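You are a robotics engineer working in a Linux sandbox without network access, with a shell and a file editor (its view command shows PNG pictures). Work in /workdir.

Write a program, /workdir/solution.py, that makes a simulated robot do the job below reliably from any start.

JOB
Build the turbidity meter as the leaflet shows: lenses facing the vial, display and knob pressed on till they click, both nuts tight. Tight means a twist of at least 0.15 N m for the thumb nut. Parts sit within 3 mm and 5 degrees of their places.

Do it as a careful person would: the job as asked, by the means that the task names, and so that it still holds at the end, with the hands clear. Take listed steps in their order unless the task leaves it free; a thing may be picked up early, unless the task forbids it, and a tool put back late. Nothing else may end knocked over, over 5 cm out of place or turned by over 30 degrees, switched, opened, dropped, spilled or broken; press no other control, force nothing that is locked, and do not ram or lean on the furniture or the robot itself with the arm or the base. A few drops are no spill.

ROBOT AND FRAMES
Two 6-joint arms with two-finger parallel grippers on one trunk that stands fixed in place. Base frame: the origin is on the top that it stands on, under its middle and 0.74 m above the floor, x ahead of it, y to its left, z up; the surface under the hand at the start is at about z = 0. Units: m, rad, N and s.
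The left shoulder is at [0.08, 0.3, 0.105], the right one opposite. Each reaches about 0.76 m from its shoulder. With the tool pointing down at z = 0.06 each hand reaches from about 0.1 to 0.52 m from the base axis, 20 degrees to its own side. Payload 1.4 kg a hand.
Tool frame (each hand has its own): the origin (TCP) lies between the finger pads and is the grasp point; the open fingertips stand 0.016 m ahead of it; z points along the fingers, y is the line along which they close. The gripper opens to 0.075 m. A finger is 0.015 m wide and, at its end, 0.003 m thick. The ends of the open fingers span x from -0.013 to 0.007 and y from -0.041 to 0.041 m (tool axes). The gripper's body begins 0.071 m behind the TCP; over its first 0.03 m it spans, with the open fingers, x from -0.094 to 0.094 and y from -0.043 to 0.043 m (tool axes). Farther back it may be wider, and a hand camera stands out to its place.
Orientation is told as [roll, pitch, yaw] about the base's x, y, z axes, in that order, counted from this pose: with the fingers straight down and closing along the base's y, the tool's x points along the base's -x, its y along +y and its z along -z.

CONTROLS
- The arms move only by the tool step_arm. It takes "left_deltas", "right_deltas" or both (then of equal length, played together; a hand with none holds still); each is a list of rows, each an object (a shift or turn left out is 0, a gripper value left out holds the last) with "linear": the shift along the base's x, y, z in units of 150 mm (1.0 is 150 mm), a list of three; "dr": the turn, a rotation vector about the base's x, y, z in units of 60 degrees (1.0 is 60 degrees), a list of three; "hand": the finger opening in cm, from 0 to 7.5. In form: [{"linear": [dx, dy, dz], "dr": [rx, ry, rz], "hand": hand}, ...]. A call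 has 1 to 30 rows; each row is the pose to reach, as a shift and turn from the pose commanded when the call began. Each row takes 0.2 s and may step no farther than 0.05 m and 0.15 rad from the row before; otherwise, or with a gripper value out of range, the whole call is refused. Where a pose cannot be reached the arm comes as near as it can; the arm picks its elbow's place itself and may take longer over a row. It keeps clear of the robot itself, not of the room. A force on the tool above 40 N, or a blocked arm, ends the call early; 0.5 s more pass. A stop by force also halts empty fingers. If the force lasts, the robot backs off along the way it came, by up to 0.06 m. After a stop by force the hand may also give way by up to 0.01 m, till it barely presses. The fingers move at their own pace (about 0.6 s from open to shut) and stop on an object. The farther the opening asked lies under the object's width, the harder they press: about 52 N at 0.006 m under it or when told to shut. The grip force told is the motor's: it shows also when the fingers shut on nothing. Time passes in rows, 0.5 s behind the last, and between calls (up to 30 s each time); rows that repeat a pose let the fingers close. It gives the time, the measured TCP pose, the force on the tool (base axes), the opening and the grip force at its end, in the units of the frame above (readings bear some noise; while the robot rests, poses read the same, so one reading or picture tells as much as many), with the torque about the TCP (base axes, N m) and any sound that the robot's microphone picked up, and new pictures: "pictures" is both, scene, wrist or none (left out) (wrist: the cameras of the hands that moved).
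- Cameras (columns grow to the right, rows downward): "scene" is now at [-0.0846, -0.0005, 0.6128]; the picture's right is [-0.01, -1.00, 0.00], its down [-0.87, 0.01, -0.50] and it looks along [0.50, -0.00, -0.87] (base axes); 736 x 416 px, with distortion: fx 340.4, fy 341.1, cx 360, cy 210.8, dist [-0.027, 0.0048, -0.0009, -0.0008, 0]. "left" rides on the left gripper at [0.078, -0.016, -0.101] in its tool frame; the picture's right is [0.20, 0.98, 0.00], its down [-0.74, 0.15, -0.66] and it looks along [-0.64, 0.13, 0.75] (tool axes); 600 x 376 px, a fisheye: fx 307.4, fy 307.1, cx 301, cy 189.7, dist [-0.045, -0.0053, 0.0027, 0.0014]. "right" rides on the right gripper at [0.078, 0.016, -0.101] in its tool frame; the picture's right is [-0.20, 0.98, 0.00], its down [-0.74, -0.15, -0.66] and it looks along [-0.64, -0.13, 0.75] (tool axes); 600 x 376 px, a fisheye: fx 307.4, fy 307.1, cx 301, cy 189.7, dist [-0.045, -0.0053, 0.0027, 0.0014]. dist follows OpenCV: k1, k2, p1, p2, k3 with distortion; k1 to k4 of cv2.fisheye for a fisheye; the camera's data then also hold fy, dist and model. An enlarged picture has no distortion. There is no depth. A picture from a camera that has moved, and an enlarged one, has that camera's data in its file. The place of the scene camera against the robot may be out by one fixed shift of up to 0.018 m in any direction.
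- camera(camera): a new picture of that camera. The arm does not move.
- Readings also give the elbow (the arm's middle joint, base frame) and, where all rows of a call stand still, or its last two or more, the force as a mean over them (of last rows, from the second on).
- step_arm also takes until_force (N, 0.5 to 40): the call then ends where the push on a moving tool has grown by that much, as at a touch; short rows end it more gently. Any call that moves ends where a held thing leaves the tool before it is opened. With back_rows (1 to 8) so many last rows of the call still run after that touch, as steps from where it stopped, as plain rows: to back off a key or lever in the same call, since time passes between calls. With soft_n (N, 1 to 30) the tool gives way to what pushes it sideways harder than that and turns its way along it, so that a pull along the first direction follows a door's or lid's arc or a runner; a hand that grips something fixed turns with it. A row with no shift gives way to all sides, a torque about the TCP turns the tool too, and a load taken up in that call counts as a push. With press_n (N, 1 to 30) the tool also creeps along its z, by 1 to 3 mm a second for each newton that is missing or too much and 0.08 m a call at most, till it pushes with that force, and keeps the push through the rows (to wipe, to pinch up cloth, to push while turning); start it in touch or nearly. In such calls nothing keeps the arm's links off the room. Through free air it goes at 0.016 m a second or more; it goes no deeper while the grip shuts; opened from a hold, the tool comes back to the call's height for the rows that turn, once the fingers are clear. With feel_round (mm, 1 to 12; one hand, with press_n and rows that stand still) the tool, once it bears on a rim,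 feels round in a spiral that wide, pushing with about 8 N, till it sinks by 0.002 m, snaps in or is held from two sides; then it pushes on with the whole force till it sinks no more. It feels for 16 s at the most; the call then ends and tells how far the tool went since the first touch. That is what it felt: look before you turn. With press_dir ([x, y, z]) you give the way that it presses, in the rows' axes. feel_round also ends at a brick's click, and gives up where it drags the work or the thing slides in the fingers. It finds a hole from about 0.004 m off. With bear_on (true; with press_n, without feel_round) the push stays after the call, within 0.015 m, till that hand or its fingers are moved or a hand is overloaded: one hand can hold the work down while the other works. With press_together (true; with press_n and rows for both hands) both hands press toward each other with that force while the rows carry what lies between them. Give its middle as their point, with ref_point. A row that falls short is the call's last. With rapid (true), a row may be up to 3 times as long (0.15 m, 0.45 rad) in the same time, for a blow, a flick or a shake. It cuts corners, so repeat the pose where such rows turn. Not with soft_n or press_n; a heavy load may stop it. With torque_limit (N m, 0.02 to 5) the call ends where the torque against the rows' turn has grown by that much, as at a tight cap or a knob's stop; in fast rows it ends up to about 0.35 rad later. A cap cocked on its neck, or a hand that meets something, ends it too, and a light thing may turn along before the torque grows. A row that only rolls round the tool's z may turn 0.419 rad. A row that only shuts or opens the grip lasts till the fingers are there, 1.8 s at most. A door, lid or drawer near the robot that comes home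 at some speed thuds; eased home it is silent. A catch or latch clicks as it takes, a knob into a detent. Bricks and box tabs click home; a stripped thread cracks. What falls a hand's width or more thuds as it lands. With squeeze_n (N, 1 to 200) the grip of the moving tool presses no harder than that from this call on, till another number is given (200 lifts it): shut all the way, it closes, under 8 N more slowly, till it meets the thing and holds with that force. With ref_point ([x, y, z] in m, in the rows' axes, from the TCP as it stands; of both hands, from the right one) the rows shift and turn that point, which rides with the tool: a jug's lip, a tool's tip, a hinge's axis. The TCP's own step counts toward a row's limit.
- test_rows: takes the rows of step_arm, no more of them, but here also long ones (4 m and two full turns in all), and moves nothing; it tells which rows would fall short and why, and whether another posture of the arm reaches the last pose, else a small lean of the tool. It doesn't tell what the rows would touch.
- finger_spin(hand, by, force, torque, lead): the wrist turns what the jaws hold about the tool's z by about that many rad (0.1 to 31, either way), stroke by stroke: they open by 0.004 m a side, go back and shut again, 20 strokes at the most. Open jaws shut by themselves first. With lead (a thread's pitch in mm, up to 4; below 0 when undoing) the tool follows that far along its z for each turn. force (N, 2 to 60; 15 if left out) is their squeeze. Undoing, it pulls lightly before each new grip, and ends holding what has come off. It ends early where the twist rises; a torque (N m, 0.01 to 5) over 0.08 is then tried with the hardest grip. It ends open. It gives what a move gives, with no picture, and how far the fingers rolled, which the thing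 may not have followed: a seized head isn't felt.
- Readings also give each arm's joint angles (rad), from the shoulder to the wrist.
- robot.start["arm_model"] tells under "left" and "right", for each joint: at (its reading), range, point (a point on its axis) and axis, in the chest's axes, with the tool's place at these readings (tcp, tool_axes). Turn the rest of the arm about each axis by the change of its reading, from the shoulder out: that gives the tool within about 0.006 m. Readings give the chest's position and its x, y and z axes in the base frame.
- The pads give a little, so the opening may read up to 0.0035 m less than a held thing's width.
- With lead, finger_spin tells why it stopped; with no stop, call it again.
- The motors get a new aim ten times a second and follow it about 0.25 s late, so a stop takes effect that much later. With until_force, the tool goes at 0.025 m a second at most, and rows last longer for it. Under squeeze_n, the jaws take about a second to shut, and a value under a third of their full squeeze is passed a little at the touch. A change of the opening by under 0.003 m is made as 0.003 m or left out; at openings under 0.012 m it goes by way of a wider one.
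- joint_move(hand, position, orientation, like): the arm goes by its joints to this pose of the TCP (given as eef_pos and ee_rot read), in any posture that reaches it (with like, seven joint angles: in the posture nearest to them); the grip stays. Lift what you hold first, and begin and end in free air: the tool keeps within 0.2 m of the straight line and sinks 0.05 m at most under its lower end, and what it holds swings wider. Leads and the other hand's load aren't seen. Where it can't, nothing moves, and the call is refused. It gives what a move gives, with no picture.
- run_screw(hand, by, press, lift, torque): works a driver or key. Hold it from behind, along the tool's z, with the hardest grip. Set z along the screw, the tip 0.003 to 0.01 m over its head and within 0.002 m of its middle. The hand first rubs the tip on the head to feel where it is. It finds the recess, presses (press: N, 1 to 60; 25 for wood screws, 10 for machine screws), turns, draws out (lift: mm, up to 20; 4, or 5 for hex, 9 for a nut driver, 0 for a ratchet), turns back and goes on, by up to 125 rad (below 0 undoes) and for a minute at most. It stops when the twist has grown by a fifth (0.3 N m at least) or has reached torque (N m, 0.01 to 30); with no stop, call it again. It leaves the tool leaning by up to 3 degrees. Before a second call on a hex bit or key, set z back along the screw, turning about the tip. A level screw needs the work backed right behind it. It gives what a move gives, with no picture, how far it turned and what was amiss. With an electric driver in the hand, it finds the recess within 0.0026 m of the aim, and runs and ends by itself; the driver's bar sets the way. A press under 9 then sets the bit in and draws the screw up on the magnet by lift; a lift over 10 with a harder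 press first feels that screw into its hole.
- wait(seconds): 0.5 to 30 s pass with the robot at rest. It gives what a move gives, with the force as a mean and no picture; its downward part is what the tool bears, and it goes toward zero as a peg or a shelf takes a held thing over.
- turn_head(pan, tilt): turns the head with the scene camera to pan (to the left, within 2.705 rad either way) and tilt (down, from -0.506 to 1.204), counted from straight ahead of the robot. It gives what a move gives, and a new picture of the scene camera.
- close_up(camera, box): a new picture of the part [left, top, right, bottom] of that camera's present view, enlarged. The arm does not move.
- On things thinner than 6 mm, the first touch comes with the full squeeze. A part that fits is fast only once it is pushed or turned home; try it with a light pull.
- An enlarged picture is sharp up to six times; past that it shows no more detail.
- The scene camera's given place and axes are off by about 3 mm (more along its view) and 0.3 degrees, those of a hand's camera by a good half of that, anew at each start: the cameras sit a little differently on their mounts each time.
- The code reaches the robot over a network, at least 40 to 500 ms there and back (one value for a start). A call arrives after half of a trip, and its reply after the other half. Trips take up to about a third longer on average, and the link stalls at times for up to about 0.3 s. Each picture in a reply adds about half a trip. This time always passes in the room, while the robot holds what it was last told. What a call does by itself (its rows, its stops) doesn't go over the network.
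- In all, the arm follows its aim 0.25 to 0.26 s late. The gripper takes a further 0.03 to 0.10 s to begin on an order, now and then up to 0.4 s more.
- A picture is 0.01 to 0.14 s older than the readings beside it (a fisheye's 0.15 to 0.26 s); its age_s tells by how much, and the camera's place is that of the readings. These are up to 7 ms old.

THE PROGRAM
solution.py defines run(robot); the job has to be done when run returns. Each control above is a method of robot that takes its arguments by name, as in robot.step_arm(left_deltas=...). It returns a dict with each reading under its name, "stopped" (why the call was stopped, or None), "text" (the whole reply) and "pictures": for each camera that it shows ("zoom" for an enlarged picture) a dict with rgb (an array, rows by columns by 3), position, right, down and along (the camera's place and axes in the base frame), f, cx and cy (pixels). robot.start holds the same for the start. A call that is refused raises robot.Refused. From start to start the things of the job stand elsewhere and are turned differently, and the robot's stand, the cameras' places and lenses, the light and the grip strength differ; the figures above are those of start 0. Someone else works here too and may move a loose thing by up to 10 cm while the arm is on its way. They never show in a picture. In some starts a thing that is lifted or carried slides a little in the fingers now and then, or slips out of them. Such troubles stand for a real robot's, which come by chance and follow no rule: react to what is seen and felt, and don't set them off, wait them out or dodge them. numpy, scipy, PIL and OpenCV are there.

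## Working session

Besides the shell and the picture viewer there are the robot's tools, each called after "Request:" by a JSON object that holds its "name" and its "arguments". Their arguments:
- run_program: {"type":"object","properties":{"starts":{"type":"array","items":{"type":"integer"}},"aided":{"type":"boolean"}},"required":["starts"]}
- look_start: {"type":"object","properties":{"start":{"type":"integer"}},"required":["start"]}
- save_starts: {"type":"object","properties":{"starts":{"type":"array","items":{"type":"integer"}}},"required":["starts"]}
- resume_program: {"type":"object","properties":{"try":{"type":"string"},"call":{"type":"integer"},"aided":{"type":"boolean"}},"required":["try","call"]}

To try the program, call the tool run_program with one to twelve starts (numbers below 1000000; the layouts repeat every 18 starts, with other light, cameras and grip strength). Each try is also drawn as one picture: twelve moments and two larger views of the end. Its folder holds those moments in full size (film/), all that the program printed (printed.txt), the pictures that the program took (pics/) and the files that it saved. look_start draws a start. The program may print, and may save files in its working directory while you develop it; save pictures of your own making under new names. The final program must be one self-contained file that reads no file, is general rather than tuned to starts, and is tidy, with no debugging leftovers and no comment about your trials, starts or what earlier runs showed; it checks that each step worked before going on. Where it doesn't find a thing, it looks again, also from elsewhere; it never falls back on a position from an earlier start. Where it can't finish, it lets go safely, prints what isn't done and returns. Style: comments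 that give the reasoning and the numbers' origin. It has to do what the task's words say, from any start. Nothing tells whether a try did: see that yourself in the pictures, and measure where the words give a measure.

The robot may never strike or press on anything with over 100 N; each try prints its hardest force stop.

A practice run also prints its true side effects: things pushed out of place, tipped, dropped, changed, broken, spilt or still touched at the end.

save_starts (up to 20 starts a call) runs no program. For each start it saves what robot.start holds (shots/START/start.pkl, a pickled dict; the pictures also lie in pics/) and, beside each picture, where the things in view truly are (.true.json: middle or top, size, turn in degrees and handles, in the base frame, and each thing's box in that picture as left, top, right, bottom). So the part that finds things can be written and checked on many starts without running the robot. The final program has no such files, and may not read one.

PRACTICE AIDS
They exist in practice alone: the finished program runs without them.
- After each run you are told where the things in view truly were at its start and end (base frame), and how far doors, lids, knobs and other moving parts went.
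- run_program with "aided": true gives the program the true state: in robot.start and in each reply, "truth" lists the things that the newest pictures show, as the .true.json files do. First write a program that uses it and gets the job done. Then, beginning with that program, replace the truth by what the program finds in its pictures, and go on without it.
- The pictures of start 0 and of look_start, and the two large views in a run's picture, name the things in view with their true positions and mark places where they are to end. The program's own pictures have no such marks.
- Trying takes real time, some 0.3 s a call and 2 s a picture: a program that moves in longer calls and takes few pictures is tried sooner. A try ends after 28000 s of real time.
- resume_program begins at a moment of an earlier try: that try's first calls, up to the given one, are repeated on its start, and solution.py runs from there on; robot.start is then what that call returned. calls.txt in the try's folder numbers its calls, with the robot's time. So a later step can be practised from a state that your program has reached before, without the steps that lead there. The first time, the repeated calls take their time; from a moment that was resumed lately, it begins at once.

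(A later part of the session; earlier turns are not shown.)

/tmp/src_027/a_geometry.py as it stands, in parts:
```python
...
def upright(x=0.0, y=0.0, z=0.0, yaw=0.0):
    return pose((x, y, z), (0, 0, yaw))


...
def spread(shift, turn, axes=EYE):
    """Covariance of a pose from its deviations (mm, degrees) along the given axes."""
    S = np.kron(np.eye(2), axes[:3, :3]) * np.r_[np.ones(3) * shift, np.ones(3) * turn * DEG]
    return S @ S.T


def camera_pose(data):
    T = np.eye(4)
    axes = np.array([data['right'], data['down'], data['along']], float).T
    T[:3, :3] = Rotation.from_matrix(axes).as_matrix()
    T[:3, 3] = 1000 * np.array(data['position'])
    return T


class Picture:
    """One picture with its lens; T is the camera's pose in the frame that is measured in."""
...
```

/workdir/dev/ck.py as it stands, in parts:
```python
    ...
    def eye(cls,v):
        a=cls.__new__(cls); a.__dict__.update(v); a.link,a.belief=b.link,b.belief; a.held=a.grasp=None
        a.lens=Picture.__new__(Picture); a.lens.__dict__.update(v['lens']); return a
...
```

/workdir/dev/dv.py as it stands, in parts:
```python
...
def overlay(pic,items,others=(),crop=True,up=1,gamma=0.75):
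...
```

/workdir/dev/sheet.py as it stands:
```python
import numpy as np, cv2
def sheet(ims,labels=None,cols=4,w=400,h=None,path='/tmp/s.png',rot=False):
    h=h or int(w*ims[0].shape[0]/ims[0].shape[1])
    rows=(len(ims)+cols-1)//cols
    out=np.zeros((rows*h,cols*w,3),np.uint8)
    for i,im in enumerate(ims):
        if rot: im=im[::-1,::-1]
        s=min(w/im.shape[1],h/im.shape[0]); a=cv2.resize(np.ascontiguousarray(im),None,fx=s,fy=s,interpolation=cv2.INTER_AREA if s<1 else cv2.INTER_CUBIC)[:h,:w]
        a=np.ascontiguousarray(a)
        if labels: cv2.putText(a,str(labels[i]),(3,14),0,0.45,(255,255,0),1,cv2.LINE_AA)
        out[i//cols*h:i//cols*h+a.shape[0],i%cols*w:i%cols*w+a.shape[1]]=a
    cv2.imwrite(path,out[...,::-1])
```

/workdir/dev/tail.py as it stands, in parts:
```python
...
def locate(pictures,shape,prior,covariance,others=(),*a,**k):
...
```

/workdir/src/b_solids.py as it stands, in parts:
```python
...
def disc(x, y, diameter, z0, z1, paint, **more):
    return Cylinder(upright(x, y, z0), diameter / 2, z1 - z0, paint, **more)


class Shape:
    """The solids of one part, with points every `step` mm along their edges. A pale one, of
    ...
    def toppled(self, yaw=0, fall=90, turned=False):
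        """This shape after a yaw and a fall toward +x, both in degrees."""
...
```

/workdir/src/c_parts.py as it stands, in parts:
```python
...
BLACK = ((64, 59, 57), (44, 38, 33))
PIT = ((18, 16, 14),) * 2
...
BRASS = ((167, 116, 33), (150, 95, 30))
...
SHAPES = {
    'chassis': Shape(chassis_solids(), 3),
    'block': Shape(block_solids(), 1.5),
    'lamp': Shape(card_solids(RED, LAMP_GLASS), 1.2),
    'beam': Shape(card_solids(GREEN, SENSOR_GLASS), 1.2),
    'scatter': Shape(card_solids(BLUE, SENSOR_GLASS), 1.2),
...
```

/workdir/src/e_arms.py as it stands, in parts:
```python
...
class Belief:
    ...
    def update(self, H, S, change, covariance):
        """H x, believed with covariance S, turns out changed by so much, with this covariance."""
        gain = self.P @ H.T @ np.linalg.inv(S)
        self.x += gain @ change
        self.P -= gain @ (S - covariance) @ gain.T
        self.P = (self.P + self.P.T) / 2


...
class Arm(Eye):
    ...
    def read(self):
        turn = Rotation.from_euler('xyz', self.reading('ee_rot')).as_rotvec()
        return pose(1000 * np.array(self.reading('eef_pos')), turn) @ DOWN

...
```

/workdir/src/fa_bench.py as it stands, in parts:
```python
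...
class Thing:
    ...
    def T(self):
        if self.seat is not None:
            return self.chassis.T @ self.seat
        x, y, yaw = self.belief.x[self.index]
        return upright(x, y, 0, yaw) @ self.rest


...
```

View /tmp/s.png

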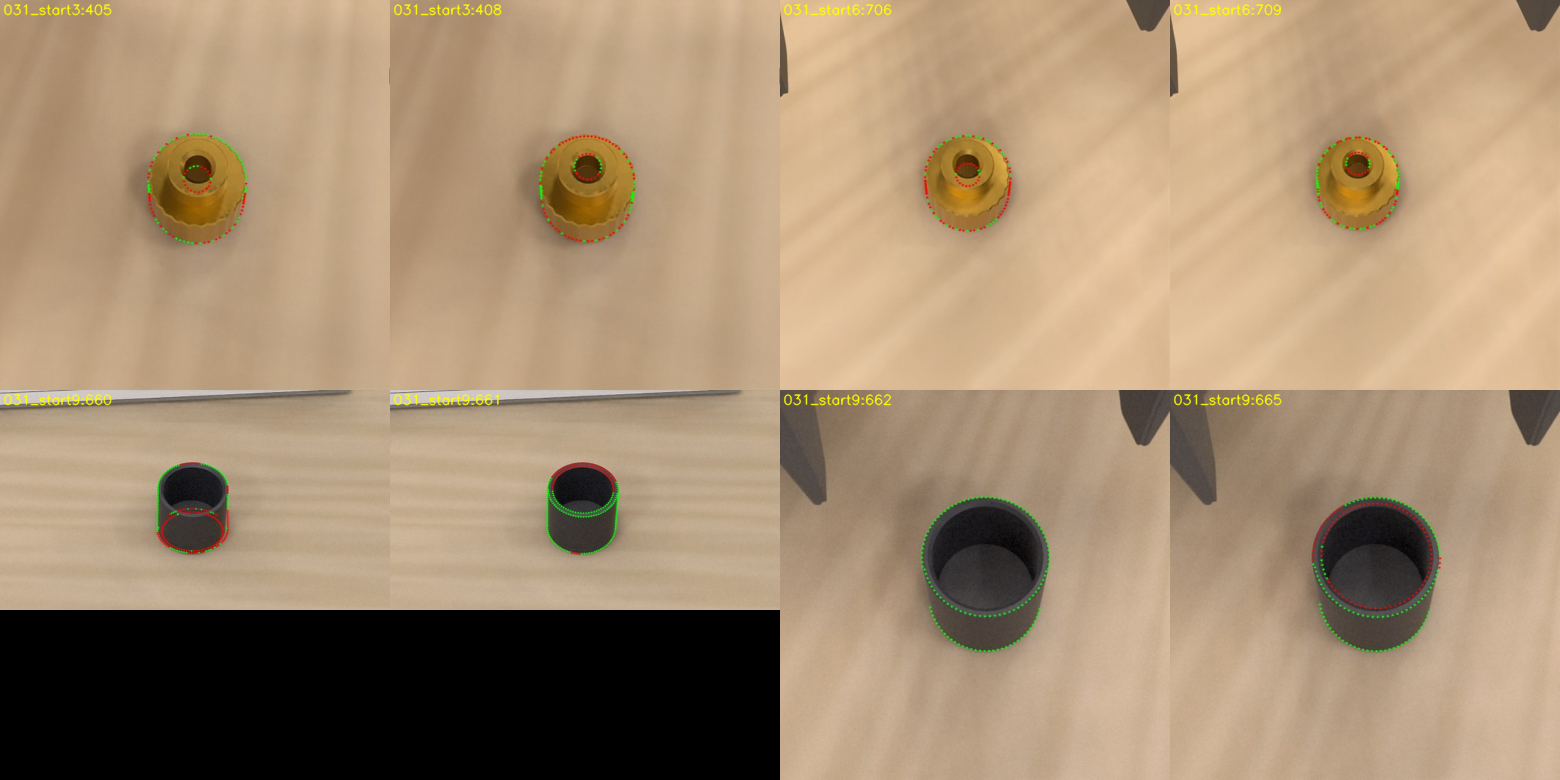

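```bash
cd /workdir/dev; grep -n "hood" ../runs/031_start9/log.txt | grep -E "fit66[25]" >/dev/null; cat > t7.py <<'E'
from dv import *
def say(*a): pass
def load(f):
    d=pickle.load(open(f,'rb')); pics=[]
    for v in d['pics']:
        p=Picture.__new__(Picture); p.__dict__.update(v); p.rgb=cv2.imdecode(v['rgb'],1); pics.append(p)
    return d,pics
cases=[load('/workdir/runs/031_start3/fit405.pkl'),load('/workdir/runs/031_start6/fit706.pkl')]
import glob
for f in sorted(glob.glob('/workdir/runs/031_start3/fit4[0-9][0-9].pkl'))[:0]: print(f)
thread=((55,27,2),)*2
def nut(h,hole,foot):
    return Shape([disc(0,0,23.9,h,18,BRASS,fillet=0.4),disc(0,0,foot,0,h,BRASS,holes=[disc(0,0,hole,0,h,thread)])],1,turned=True).toppled().toppled(turned=True)
res=[]
for h in (7.8,8.5,9.2,10,11):
  for hole in (6.6,7.2,7.8):
    for foot in (13,14):
        s=nut(h,hole,foot); q=[locate(p,s,d['prior'],d['cov'],[],*d['a'],**d['k']) for d,p in cases]
        res.append((round(sum(f.quality for f in q)/2,2),h,hole,foot,[round(f.quality,2) for f in q]))
res.sort(reverse=True); [print(r) for r in res[:6]]
s=nut(*res[0][1:4]); ims=[overlay(p[0],[(s,locate(p,s,d['prior'],d['cov'],[],*d['a'],**d['k']).T)],up=2) for d,p in cases]
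# hood
f=[f for f in sorted(glob.glob('/workdir/runs/031_start9/fit*.pkl')) if pickle.load(open(f,'rb'))['shape']=='hood']; print(f[:3],len(f))
sheet(ims,['a','b'],cols=2,w=500,h=500)
E
python3 t7.py; python3 - <<'E'
import glob,cv2,numpy as np
ref=cv2.imread('/workdir/runs/031_start9/fit662.jpg')[::-1,::-1].astype(float)
best=[]
for f in glob.glob('/workdir/runs/031_start9/pics/1[6-9][0-9][0-9]_zoom.png'):
    im=cv2.imread(f)
    if im.shape==ref.shape: best.append((np.abs(255*(im/255.)**.75-ref).mean(),f))
print(sorted(best)[:2])
E
```

```text
(np.float64(0.61), 7.8, 7.8, 14, [np.float64(0.62), np.float64(0.61)])
(np.float64(0.61), 7.8, 7.8, 13, [np.float64(0.62), np.float64(0.61)])
(np.float64(0.56), 8.5, 7.2, 14, [np.float64(0.53), np.float64(0.59)])
(np.float64(0.56), 8.5, 7.2, 13, [np.float64(0.53), np.float64(0.59)])
(np.float64(0.56), 7.8, 7.2, 14, [np.float64(0.49), np.float64(0.62)])
(np.float64(0.56), 7.8, 7.2, 13, [np.float64(0.49), np.float64(0.62)])
['/workdir/runs/031_start9/fit090.pkl', '/workdir/runs/031_start9/fit1023.pkl', '/workdir/runs/031_start9/fit1124.pkl'] 35
[(np.float64(35.207685077077166), '/workdir/runs/031_start9/pics/1649_zoom.png'), (np.float64(36.25934427284797), '/workdir/runs/031_start9/pics/1654_zoom.png')]
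```

View /tmp/s.png

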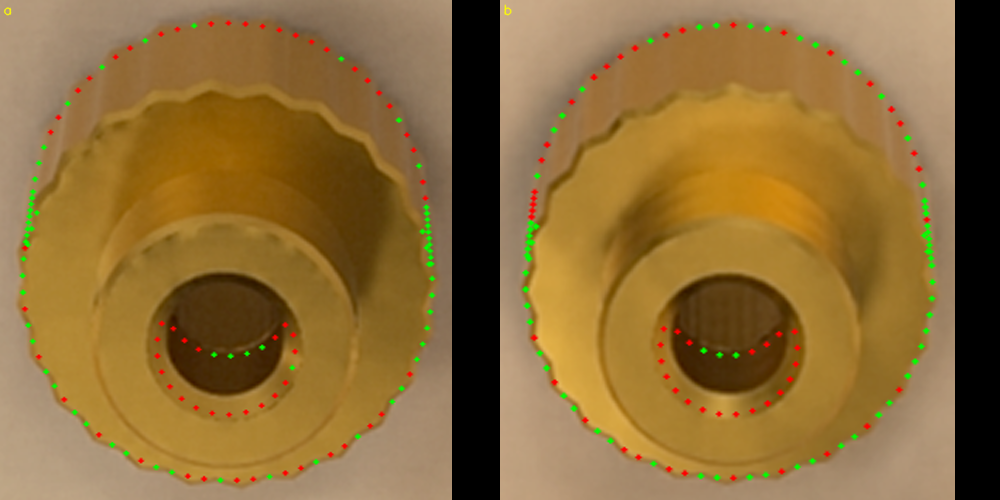

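```bash
cd /workdir/dev; cat > t8.py <<'E'
exec(open('t7.py').read().split("res=[]")[0])
def nut(z0,hole):
    return Shape([disc(0,0,23.9,7.8,18,BRASS,fillet=0.4,holes=[disc(0,0,6.6,7.8,18,thread)]),disc(0,0,14,z0,7.8,BRASS,holes=[disc(0,0,hole,z0,7.8,thread)])],1,turned=True).toppled().toppled(turned=True)
for z0 in (0,.5,1,1.5):
    for hole in (6.2,6.6):
        s=nut(z0,hole); print(z0,hole,[round(float(locate(p,s,d['prior'],d['cov'],[],*d['a'],**d['k']).quality),2) for d,p in cases])
ref=cv2.imread('/workdir/runs/031_start9/fit662.jpg')[::-1,::-1].astype(float)[::8,::8]
fs=[f for f in glob.glob('/workdir/runs/031_start9/pics/*_zoom.png') if 1200<int(f.split('/')[-1].split('_')[0])<1900]
def err(f):
    im=cv2.imread(f)[::8,::8]; return np.abs(255*(im/255.)**.75-ref).mean() if im.shape==ref.shape else 99
f=min(fs,key=err); print(f,err(f))
d=json.load(open(f.replace('.png','.json'))); d['rgb']=cv2.imread(f)[...,::-1].copy(); pic=Picture(d,camera_pose(d))
px=np.array([pic.size[0]*(1-0.52),pic.size[1]*(1-0.47)]); ray=pic.T[:3,:3]@np.r_[(px-pic.centre)/pic.f,1]; c=pic.eye+ray*(17-pic.eye[2])/ray[2]
base=locate([pic],SHAPES['hood'],upright(*c[:2]),spread(8,[4,4,1]),[],12); print(base.quality)
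def hood(D,fil,ch):
    return Shape([disc(0,0,40,0,34,BLACK,fillet=fil,holes=[disc(0,0,D,0,31,PIT)])],1.5,turned=True).toppled().toppled(turned=True)
for D in (33.5,34,34.5,35,35.5,36):
    print(D,[round(float(locate([pic],hood(D,fil,0),base.T,spread(2,1),[],3).quality),2) for fil in (1.5,0.8)])
s=hood(35,1.5,0); sheet([overlay(pic,[(s,locate([pic],s,base.T,spread(2,1),[],3).T)],up=2,gamma=0.5)],['h'],cols=1,w=500,h=500)
E
python3 t8.py
```

```text
0 6.2 [0.41, 0.57]
0 6.6 [0.37, 0.55]
0.5 6.2 [0.68, 0.65]
0.5 6.6 [0.43, 0.54]
1 6.2 [0.65, 0.66]
1 6.6 [0.46, 0.59]
1.5 6.2 [0.64, 0.65]
1.5 6.6 [0.53, 0.65]
/workdir/runs/031_start9/pics/1542_zoom.png 1.8421091539129995
0.9477964823595605
33.5 [0.57, 0.63]
34 [0.53, 0.55]
34.5 [0.61, 0.55]
35 [0.69, 0.62]
35.5 [0.8, 0.72]
36 [0.85, 0.83]
```

View /tmp/s.png

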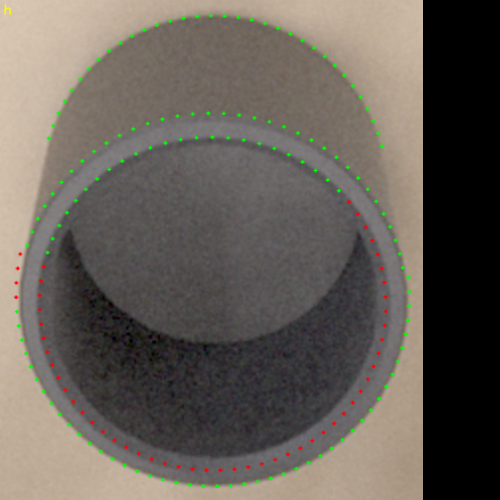

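```bash
cd /workdir; wc -l src/*; cat src/a_geometry.py src/b_solids.py src/c_parts.py
```

```text
   158 src/a_geometry.py
   222 src/b_solids.py
   172 src/c_parts.py
   161 src/d_fitting.py
   297 src/e_arms.py
   172 src/fa_bench.py
    89 src/fb_colours.py
   351 src/g_planning.py
   226 src/h_handling.py
   416 src/i_building.py
  2264 total
import itertools
import re

import cv2
import numpy as np
from scipy.ndimage import gaussian_filter
from scipy.spatial import ConvexHull
from scipy.spatial.transform import Rotation

cv2.setNumThreads(1)

# ----------------------------------------------------------------------------
# Geometry. Lengths are in mm and poses are 4 x 4 matrices. A small change of a
# pose is a 6-vector: a shift, and a turn about the pose's own origin, both in
# the parent's axes.
# ----------------------------------------------------------------------------

DEG = np.pi / 180
EYE = np.eye(4)
UP = np.array([0.0, 0.0, 1.0])


def pose(xyz=(0, 0, 0), turn=(0, 0, 0)):
    T = np.eye(4)
    T[:3, :3] = cv2.Rodrigues(np.array(turn, float))[0]
    T[:3, 3] = xyz
    return T


def upright(x=0.0, y=0.0, z=0.0, yaw=0.0):
    return pose((x, y, z), (0, 0, yaw))


def inverse(T):
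    out = np.eye(4)
    out[:3, :3] = T[:3, :3].T
    out[:3, 3] = -T[:3, :3].T @ T[:3, 3]
    return out


def apply(T, points):
    return np.asarray(points, float) @ T[:3, :3].T + T[:3, 3]


def changed(T, change):
    out = pose(T[:3, 3] + change[:3], change[3:])
    out[:3, :3] = out[:3, :3] @ T[:3, :3]
    return out


def difference(A, B):
    """The change that takes pose B to pose A."""
    turn = Rotation.from_matrix(A[:3, :3] @ B[:3, :3].T).as_rotvec()
    return np.r_[A[:3, 3] - B[:3, 3], turn]


def raised(T, height):
    return upright(z=height) @ T


def yaw_of(T):
    return np.arctan2(T[1, 0] - T[0, 1], T[0, 0] + T[1, 1])


def tilt_of(T):
    return np.arccos(np.clip(T[2, 2], -1, 1))


def wrap(angle):
    return (angle + np.pi) % (2 * np.pi) - np.pi


def norm(v):
    return np.linalg.norm(v, axis=-1)


def unit(v):
    return v / (norm(v)[..., None] + 1e-12)


def dot(a, b):
    return (a * b).sum(-1)


def skew(v):
    return np.array([[0, -v[2], v[1]], [v[2], 0, -v[0]], [-v[1], v[0], 0]])


def spread(shift, turn, axes=EYE):
    """Covariance of a pose from its deviations (mm, degrees) along the given axes."""
    S = np.kron(np.eye(2), axes[:3, :3]) * np.r_[np.ones(3) * shift, np.ones(3) * turn * DEG]
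    return S @ S.T


def camera_pose(data):
    T = np.eye(4)
    axes = np.array([data['right'], data['down'], data['along']], float).T
    T[:3, :3] = Rotation.from_matrix(axes).as_matrix()
    T[:3, 3] = 1000 * np.array(data['position'])
    return T


class Picture:
    """One picture with its lens; T is the camera's pose in the frame that is measured in."""

    def __init__(self, data, T):
        self.T = T
        self.rgb = np.asarray(data['rgb'])
        self.f = np.array([data['f'], data.get('fy', data['f'])])
        # Pixel centres lie half a pixel inside the picture's corner.
        self.centre = np.array([data['cx'], data['cy']]) - 0.5
        self.model = data.get('model')
        self.dist = data.get('dist')
        self.size = np.array(self.rgb.shape[1::-1])
        self.pyramid = {}

    @property
    def eye(self):
        return self.T[:3, 3]

    def project(self, points):
        q = (points - self.eye) @ self.T[:3, :3]
        if self.model == 'fisheye':
            r = norm(q[..., :2])[..., None] + 1e-9
            a = np.minimum(np.arctan2(r, q[..., 2:]), 1.5)
            x = q[..., :2] / r * a * np.polyval(np.r_[self.dist[::-1], 1], a * a)
        else:
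            x = q[..., :2] / np.maximum(q[..., 2:], 1.0)
            if self.model:
                k1, k2, p1, p2 = self.dist[:4]
                r2 = np.minimum(dot(x, x), 4.0)[..., None]
                p = np.array([p2, p1])
                x = x * (1 + k1 * r2 + k2 * r2 * r2 + 2 * dot(x, p)[..., None]) + r2 * p
        return x * self.f + self.centre

    def shows(self, pixels, margin=2):
        return np.all((pixels > margin) & (pixels < self.size - 1 - margin), -1)

    def pixel_size(self, point):
        return norm(point - self.eye) / self.f[0]

    def box_round(self, points, margin=4):
        """The close_up box that holds these points."""
        pixels = self.project(np.asarray(points))
        low = np.clip(pixels.min(0) - margin, 0, self.size - 20)
        high = np.clip(pixels.max(0) + margin, low + 20, self.size)
        return [int(v) for v in np.r_[low, high]]

    def colours(self, pixels, level=0):
        """Colours at these (rows, columns, 2) pixels, the picture halved `level` times."""
        if level not in self.pyramid:
            image = cv2.GaussianBlur(self.rgb.astype(np.float32), (0, 0), 0.7)
            for _ in range(level):
                image = cv2.pyrDown(image)
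            self.pyramid[level] = image
        at = (pixels / 2 ** level).astype(np.float32)
        return cv2.remap(self.pyramid[level], at, None, cv2.INTER_LINEAR,
                         borderMode=cv2.BORDER_REPLICATE)


# ----------------------------------------------------------------------------
# Solid models. A part is a few convex solids with holes. Rays cast at them tell
# which edges a camera sees and which colours to expect on either side.
# ----------------------------------------------------------------------------

DARK = 12.0  # added to grey levels before the logarithm, to keep grain in black parts small
TABLE = np.log(np.array([200.0, 162.0, 120.0]) + DARK)


class Solid:
    """`paint` is the colour of an upward face and of a wall, by a table of colour TABLE."""

    def __init__(self, paint, fillet=0.0, holes=(), traced=True):
        self.rgb, self.paint = paint, np.log(np.array(paint, float) + DARK)
        self.fillet, self.holes, self.traced = fillet, holes, traced

    def moved(self, T):
        holes = [hole.moved(T) for hole in self.holes]
        return type(self)(*self.measures(T), self.rgb, fillet=self.fillet, holes=holes)

    def hit(self, origin, rays):
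        """Distance along each ray (inf for a miss) and the colour met there."""
        near, far, flat = self.span(origin, rays)
        colour = self.paint[1 - flat]
        for hole in self.holes:
            enter, leave, _ = hole.span(origin, rays)
            through = (enter - 0.05 <= near) & (near < leave)
            near = np.where(through, leave, near)
            colour[through] = hole.paint[1]
        return np.where((near < far - 1e-3) & (near > 0), near, np.inf), colour


class Prism(Solid):
    """The convex hull of some corners."""

    def __init__(self, corners, paint, **more):
        super().__init__(paint, **more)
        self.corners = np.array(corners, float)
        planes = ConvexHull(self.corners).equations
        self.planes = planes[np.unique(planes.round(5), axis=0, return_index=True)[1]]

    def measures(self, T):
        return [apply(T, self.corners)]

    def span(self, origin, rays):
        slope = rays @ self.planes[:, :3].T + 1e-12
        t = -(self.planes[:, :3] @ origin + self.planes[:, 3]) / slope
        enter = np.where(slope < 0, t, -np.inf)
        near, far = enter.max(1), np.where(slope > 0, t, np.inf).min(1)
        return np.where(near < far, near, np.inf), far, self.planes[enter.argmax(1), 2] > 0.7

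    def distance(self, points):
        return (points @ self.planes[:, :3].T + self.planes[:, 3]).max(1)

    def edges(self, step):
        on = np.abs(self.corners @ self.planes[:, :3].T + self.planes[:, 3]) < 1e-3
        for i, j in itertools.combinations(range(len(self.corners)), 2):
            faces = self.planes[on[i] & on[j], :3]
            A, B = self.corners[i], self.corners[j]
            if len(faces) == 2 and norm(B - A) > 1.0:
                n = max(1, round(norm(B - A) / step))
                # Corners are rounded, so the samples keep away from them.
                share = (np.arange(n) + 1) / (n + 1)
                yield A + np.outer(share, B - A), unit(B - A), faces[0], faces[1], self.fillet, 0


class Cylinder(Solid):
    """Stands on the origin of the frame T."""

    def __init__(self, T, radius, height, paint, **more):
        super().__init__(paint, **more)
        self.T, self.radius, self.height = T, radius, height
        self.corners = apply(T, [(radius * np.cos(a), radius * np.sin(a), z)
                                 for a in np.arange(8) * np.pi / 4 for z in (0, height)])

    def measures(self, T):
        return T @ self.T, self.radius, self.height

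    def span(self, origin, rays):
        o, d = (origin - self.T[:3, 3]) @ self.T[:3, :3], rays @ self.T[:3, :3] + 1e-12
        a, b = dot(d[:, :2], d[:, :2]), d[:, :2] @ o[:2]
        square = b * b - a * (o[:2] @ o[:2] - self.radius ** 2)
        root = np.sqrt(np.maximum(square, 0))
        low, high = -o[2] / d[:, 2], (self.height - o[2]) / d[:, 2]
        cap, wall = np.minimum(low, high), (-b - root) / a
        near, far = np.maximum(cap, wall), np.minimum(np.maximum(low, high), (root - b) / a)
        outward = (o[:2] + wall[:, None] * d[:, :2]) / self.radius
        upward = np.where(cap > wall, abs(self.T[2, 2]), outward @ self.T[2, :2])
        return np.where((square > 0) & (near < far), near, np.inf), far, upward > 0.7

    def distance(self, points):
        q = (points - self.T[:3, 3]) @ self.T[:3, :3]
        return np.maximum(norm(q[:, :2]) - self.radius, np.maximum(-q[:, 2], q[:, 2] - self.height))

    def edges(self, step):
        R = self.T[:3, :3]
        count = max(12, round(2 * np.pi * self.radius / step))
        angles = np.arange(count) * 2 * np.pi / count
        out = np.stack([np.cos(angles), np.sin(angles), 0 * angles], 1) @ R.T
        for z, side in ((self.height, 1), (0, -1)):
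            rim = self.T[:3, 3] + z * R[:, 2] + self.radius * out
            yield rim, np.cross(R[:, 2], out), side * R[:, 2], out, self.fillet, 0
        # The wall is four upright edges, each rounded with the whole radius.
        n = int(self.height / step)
        axis = self.T[:3, 3] + np.outer((np.arange(n) + 1) / (n + 1) * self.height, R[:, 2])
        for i, j in itertools.product((1, -1), repeat=2):
            a, b = i * R[:, 0], j * R[:, 1]
            yield axis + self.radius * (a + b), R[:, 2], a, b, self.radius, 1


def box(x, y, length, width, z0, z1, paint, **more):
    corners = itertools.product((x - length / 2, x + length / 2),
                                (y - width / 2, y + width / 2), (z0, z1))
    return Prism(list(corners), paint, **more)


def disc(x, y, diameter, z0, z1, paint, **more):
    return Cylinder(upright(x, y, z0), diameter / 2, z1 - z0, paint, **more)


class Shape:
    """The solids of one part, with points every `step` mm along their edges. A pale one, of
    glass or white and often in shade, may be lighter or darker than what lies behind it. A
    turned one, as from a lathe, looks the same at any yaw."""

    righted = turn = None  # if it has toppled: the shape that it fell from, and how that lies in it

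    def __init__(self, solids, step, pale=False, turned=False):
        self.solids, self.step, self.pale, self.turned = solids, step, pale, turned
        # The share of its edges that a true match shows at the least; bare wood gives up to 0.25.
        self.sure = 0.35 if pale else 0.5
        self.corners = np.vstack([s.corners for s in solids])
        self.low, self.high = self.corners.min(0), self.corners.max(0)
        self.middle = (self.low + self.high) / 2
        self.reach = norm(self.corners - self.middle).max() + 1
        rows = [np.hstack([np.broadcast_to(column, (len(edge[0]), np.shape(column)[-1]))
                           for column in edge[:4] + ([edge[4]], [edge[5]], [piece is not solid])])
                for solid in solids for piece in (solid, *solid.holes) if piece.traced
                for edge in piece.edges(step)]
        self.samples = np.vstack(rows) if rows else np.zeros((0, 15))

    def toppled(self, yaw=0, fall=90, turned=False):
        """This shape after a yaw and a fall toward +x, both in degrees."""
        T = pose(turn=(0, fall * DEG, 0)) @ upright(yaw=yaw * DEG)
        corners = apply(T, self.corners)
        T[:3, 3] = -(corners.min(0) + corners.max(0))[0] / 2, 0, -corners[:, 2].min()
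        shape = Shape([solid.moved(T) for solid in self.solids], self.step, self.pale, turned)
        shape.righted, shape.turn = self, T
        return shape

    def edges_from(self, eye):
        """Per sample: the sharp edge, where its rounding shows, its way, if it faces the eye, how
        vague it is (on a rounded crease, the light decides where it appears), and if it is pale."""
        sharp, along, a, b = (self.samples[:, i:i + 3] for i in (0, 3, 6, 9))
        fillet, wall, hollow = self.samples[:, 12:13], *(self.samples[:, 13:].T > 0)
        core = sharp - fillet * (a + b)
        sight = eye - core
        sight -= dot(sight, along)[:, None] * along
        # The ray that grazes a rounding touches it a little toward the eye.
        graze = fillet / norm(sight)[:, None]
        sight = unit(sight)
        fa, fb = dot(a, sight)[:, None], dot(b, sight)[:, None]
        outline = fa * fb < 0
        normal = np.where(outline, unit(np.abs(fb) * a + np.abs(fa) * b) + graze * sight, a + b)
        shown = core + fillet * unit(normal)
        facing = outline[:, 0] | (~wall & (hollow | (fa[:, 0] > 0)))
        vague = np.where(outline, 0, 0.5 * fillet)[:, 0]
        return np.where(wall[:, None], shown, sharp), shown, along, facing, vague, np.full(len(a), self.pale)


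def cast(things, eye, rays):
    """Distance and colour that each ray meets among (shape, pose) pairs; else the table's."""
    depth, colour = np.full(len(rays), np.inf), np.tile(TABLE, (len(rays), 1))
    for shape, T in unpacked(things):
        origin, local = (eye - T[:3, 3]) @ T[:3, :3], rays @ T[:3, :3]
        to_middle = shape.middle - origin
        near = np.flatnonzero(to_middle @ to_middle - (local @ to_middle) ** 2 < shape.reach ** 2)
        for solid in shape.solids if len(near) else ():
            t, paint = solid.hit(origin, local[near])
            first = t < depth[near]
            depth[near[first]], colour[near[first]] = t[first], paint[first]
    return depth, colour


class Group:
    """Several (shape, pose) pairs that move as one; it serves wherever a Shape does."""

    turned = False

    def __init__(self, members):
        self.members = members
        self.corners = np.vstack([apply(T, shape.corners) for shape, T in members] or [np.zeros(3)])
        self.middle = (self.corners.min(0) + self.corners.max(0)) / 2
        self.reach = norm(self.corners - self.middle).max() + 1

    def edges_from(self, eye):
        parts = []
        for shape, T in self.members:
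            sharp, shown, along, *rest = shape.edges_from(apply(inverse(T), eye))
            parts.append((apply(T, sharp), apply(T, shown), along @ T[:3, :3].T, *rest))
        return [np.concatenate(column) for column in zip(*parts)]


def unpacked(things):
    for shape, T in things:
        if isinstance(shape, Group):
            yield from unpacked((member, T @ place) for member, place in shape.members)
        else:
            yield shape, T


def clearance(points, things, far=40.0):
    """The least distance from these points to the things, or `far` if that is less."""
    least = far
    for shape, T in unpacked(things):
        local = (points - T[:3, 3]) @ T[:3, :3]
        local = local[np.all((local > shape.low - least) & (local < shape.high + least), 1)]
        if len(local):
            least = max(0.0, min(least, *(solid.distance(local).min() for solid in shape.solids)))
    return least


# ----------------------------------------------------------------------------
# The meter's parts, measured in close-ups. Each stands on its origin, with its
# axes as they lie in the finished meter (front: -y).
# ----------------------------------------------------------------------------

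BLACK = ((64, 59, 57), (44, 38, 33))
PIT = ((18, 16, 14),) * 2
WHITE = ((250, 234, 215), (180, 156, 134))
RED = ((215, 70, 58), (166, 60, 45))
GREEN = ((73, 150, 85), (58, 100, 50))
BLUE = ((64, 110, 180), (58, 74, 115))
GREY = ((160, 150, 148), (100, 92, 88))
STEEL = ((165, 148, 130), (110, 102, 90))
BRASS = ((167, 116, 33), (150, 95, 30))
ORANGE = ((245, 126, 46), (180, 95, 45))
GOLD = ((235, 190, 65),) * 2
CONTACT = ((200, 160, 65), (140, 105, 45))
LAMP_GLASS = ((245, 220, 150), (207, 180, 125))
SENSOR_GLASS = ((30, 26, 24), (80, 64, 48))
NAVY = ((70, 88, 140), (62, 64, 92))


def mark(x, y, length, width, z, paint):
    return box(x, y, length, width, z, z + 0.05, paint)


def chassis_solids():
    def rim(x, length, width, wall, top, paint):
        return box(x, 0, length + 2 * wall, width + 2 * wall, 12, top, paint, fillet=0.5,
                   holes=[box(x, 0, length, width, 12, top, paint)])
    return [box(0, 0, 204, 60, 0, 12, GREY, fillet=1.0), box(0, -30, 100, 0.1, 2, 11, (BLACK[1],) * 2),
            rim(-48, 59, 47, 2, 16.5, GREY), rim(18, 61, 45, 2, 16.5, GREY),
            rim(68, 25.2, 43.2, 1.8, 19.2, BLACK),
            *(mark(68, y, 8, 5, 12, GOLD) for y in (-12, 12)),
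            *(disc(x, 0, 6, 12, 64, STEEL, fillet=1.2) for x in (-91, 91))]


def block_solids():
    holes = [disc(0, -6, 26.6, 3, 19, PIT), box(0, 15.03, 21.15, 9.1, 3, 19, PIT),
             *(box(x, -6, 9.1, 21.15, 3, 19, PIT) for x in (-21.07, 21.07))]
    return [box(0, 0, 58, 46, 0, 19, BLACK, fillet=0.55, holes=holes),
            mark(-21.07, -19.9, 7.33, 4.12, 19, RED), mark(21.07, -19.9, 7.33, 4.12, 19, GREEN),
            mark(-15.65, 15.02, 7.23, 7.23, 19, BLUE)]


def card_solids(paint, glass):
    face = pose((0, -4.05, 22.9), (np.pi / 2, 0, 0))
    arrow = [(x, y, z) for x, y in ((-4.1, 2.27), (4.1, 2.27), (0, -3.33)) for z in (33, 33.05)]
    return [box(0, 0, 20, 8.1, 0, 33, paint, fillet=1.55), Prism(arrow, WHITE),
            Cylinder(face, 7.03, 0.05, (WHITE[0], (200, 175, 152))), Cylinder(face, 4.2, 0.1, glass),
            *(box(x, 4.05, 2.2, 0.1, 2.8, 9.8, CONTACT, traced=False) for x in (-5, 0, 5))]


def board_solids():
    return [box(0, 0, 60, 44, 0, 7, ((215, 200, 178), (190, 172, 158)), fillet=0.7),
            mark(0, 0, 58.5, 42.5, 7, ((42, 94, 54),) * 2),
            box(-10, 0, 30, 14, 7, 19.7, BLACK, fillet=0.5),
            box(-10, 0, 22, 1, 19.7, 26, BRASS, traced=False),
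            box(19.5, 0, 13, 13, 7, 17.5, (STEEL[0], (28, 72, 35)), fillet=0.3),
            disc(19.5, 0, 9.1, 17.5, 39.5, STEEL), disc(19.5, 0, 6, 39.5, 49, STEEL, fillet=1.0),
            box(-15, 14.5, 9.8, 6.9, 7, 9.5, BLACK), box(-14, -14.5, 15.8, 6.8, 7, 9.5, BLACK),
            disc(18, -14, 6, 7, 14.6, NAVY)]


def display_solids():
    return [box(0, 0, 33.8, 29.8, 0, 6.8, BLACK, fillet=0.5), box(0, 0, 34, 30, 6.8, 14, NAVY, fillet=0.95),
            mark(0, 3.48, 31.1, 20.1, 14, ((191, 196, 150),) * 2), mark(0, -11.05, 26.15, 4.17, 14, GOLD)]


def cover_solids():
    cut = (WHITE[1], (130, 115, 100))
    holes = [disc(-91, 0, 7.7, 36, 39, cut), disc(91, 0, 7.7, 36, 39, cut), disc(37.5, 0, 11.15, 36, 39, cut),
             box(8, 0, 35, 31, 36, 39, cut), disc(-48, -6, 26.7, 36, 39, cut)]
    return [box(0, 0, 204, 60, 36, 39, WHITE, fillet=1.0, holes=holes),
            box(0, 0, 204, 60, 0, 36, ((90, 72, 52), WHITE[1]), fillet=1.0),
            disc(-48, -6, 33, 39, 46, BLACK, fillet=0.5, holes=[disc(-48, -6, 27.5, 39, 46, (BLACK[1],) * 2)]),
            box(0, -30, 198, 0.1, 24, 30, NAVY)]


def nut_solids():
    thread = ((55, 27, 2),) * 2
    return [disc(0, 0, 23.9, 7.8, 18, BRASS, fillet=0.4, holes=[disc(0, 0, 6.6, 7.8, 18, thread)]),
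            disc(0, 0, 14, 0, 7.8, BRASS, traced=False, holes=[disc(0, 0, 6.6, 0, 7.8, thread, traced=False)])]


SHAPES = {
    'chassis': Shape(chassis_solids(), 3),
    'block': Shape(block_solids(), 1.5),
    'lamp': Shape(card_solids(RED, LAMP_GLASS), 1.2),
    'beam': Shape(card_solids(GREEN, SENSOR_GLASS), 1.2),
    'scatter': Shape(card_solids(BLUE, SENSOR_GLASS), 1.2),
    'board': Shape(board_solids(), 1.5),
    'battery': Shape([box(0, 0, 24, 42, 0, 22, ORANGE, fillet=1.4)], 1.5),
    'display': Shape(display_solids(), 1.5),
    'cover': Shape(cover_solids(), 3, pale=True),
    'nut': Shape(nut_solids(), 1, turned=True),
    'knob': Shape([disc(0, 0, 18.9, 0, 17, BLACK, fillet=1.6, holes=[disc(0, 0, 6.4, 0, 9, PIT, traced=False)]),
                   disc(0, 0, 12.85, 17, 17.05, RED)], 1, turned=True),
    'vial': Shape([disc(0, 0, 24.2, 0, 51, ((168, 156, 135), (164, 135, 101))),
                   disc(0, 0, 24.8, 51, 62, ((233, 219, 204), (212, 186, 162)), fillet=0.7)],
                  1.2, pale=True, turned=True),
    'hood': Shape([disc(0, 0, 40, 0, 34, BLACK, fillet=1.5, holes=[disc(0, 0, 34.5, 0, 31, PIT, traced=False)])],
                  1.5, turned=True),
}
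ROUND = [kind for kind, shape in SHAPES.items() if shape.turned]


def postures_of(kind):
    """The ways in which a part may come to rest after a fall. The flat, heavy ones stay upright."""
    shape = SHAPES[kind]
    if kind in ('chassis', 'block', 'battery', 'board', 'cover'):
        return [shape]
    sides = [shape.toppled(yaw) for yaw in ((0,) if shape.turned else (90, 270, 0, 180))]
    leaning = [shape.toppled(fall=54)] if kind == 'nut' else []  # on the rims of its foot and its head
    return [shape, *sides, sides[0].toppled(turned=shape.turned), *leaning]


POSTURES = {kind: postures_of(kind) for kind in SHAPES}
PIN = Shape([disc(0, 0, 6, -16, 0, STEEL, fillet=1.1)], 0.6)  # the end of a stud or of the knob's shaft
# An A3 sheet on a stand, leaning back along its x; the origin is the middle of its foot.
LEAFLET = Shape([Prism([(x, y, z) for x, z in ((0, 0), (140, 265), (193, 0)) for y in (-210, 210)],
                       ((225, 210, 195),) * 2)], 6)


class Seat:
    """Where a part belongs: its `places` on the `carrier`. On its way down it meets a tight fit at
    each of the heights `gates` over them; from the height `free` on it clears everything. Left
    alone, it comes to rest at the height `rest`."""

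    def __init__(self, carrier, places, gates, free=0, rest=0):
        self.carrier, self.places, self.gates, self.rest = carrier, places, gates, rest
        self.free = max(gates[0], free)


SEATS = {
    'block': Seat('chassis', [upright(-48, 0, 12)], [4.5]),
    'lamp': Seat('block', [upright(-21.07, -6, 3, np.pi / 2)], [16]),
    'beam': Seat('block', [upright(21.07, -6, 3, -np.pi / 2)], [16]),
    'scatter': Seat('block', [upright(0, 15.03, 3)], [16]),
    'battery': Seat('chassis', [upright(68, 0, 12), upright(68, 0, 12, np.pi)], [7.2]),
    'board': Seat('chassis', [upright(18, 0, 12)], [4.5]),
    'display': Seat('board', [upright(-10, 0, 19.7)], [6.3], rest=3),
    'cover': Seat('chassis', [upright(0, 0, 12)], [16], free=52),
    'nut': Seat('chassis', [upright(-91, 0, 51), upright(91, 0, 51)], [13], rest=6),
    'vial': Seat('block', [upright(0, -6, 3)], [43, 16]),
    'knob': Seat('board', [upright(19.5, 0, 40)], [9], rest=3),
    'hood': Seat('cover', [upright(-48, -6, 39)], [7], free=26),
}
# The leaflet's steps 2 to 9; step 1 is the bare chassis.
STEPS = ('block', 'lamp', 'beam', 'scatter', 'battery', 'board', 'display', 'cover', 'nut', 'nut',
         'vial', 'knob', 'hood')
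CLICKING = ('display', 'knob')


def finger_shape(side):
    """A finger whose pad lies in the plane y = 0 of the tool; rows are z, front, back, pad, two widths."""
    sections = [[(x, side * y, z) for x, y in ((front, pad), (back, pad), (front, thick), (back, thin))]
                for z, front, back, pad, thick, thin in (
                    (16, 4.1, -3.7, 0.3, 2.2, 2.2), (13, 6.9, -6.8, 0.3, 2.6, 2.6),
                    (2, 6.9, -16.7, 0.3, 4.5, 3.3), (-16, 6.9, -30.3, 0.8, 8.0, 3.8),
                    (-56, 6.9, -71, 2.8, 25.2, 5.8))]
    paint = ((62, 52, 48),) * 2
    return Shape([Prism(sum(sections[:4], []), paint), Prism(sum(sections[3:], []), paint)], 1.5)


FINGERS = {side: finger_shape(side) for side in (1, -1)}


def fingers_at(opening):
    return Group([(shape, upright(y=side * opening / 2)) for side, shape in FINGERS.items()])
```

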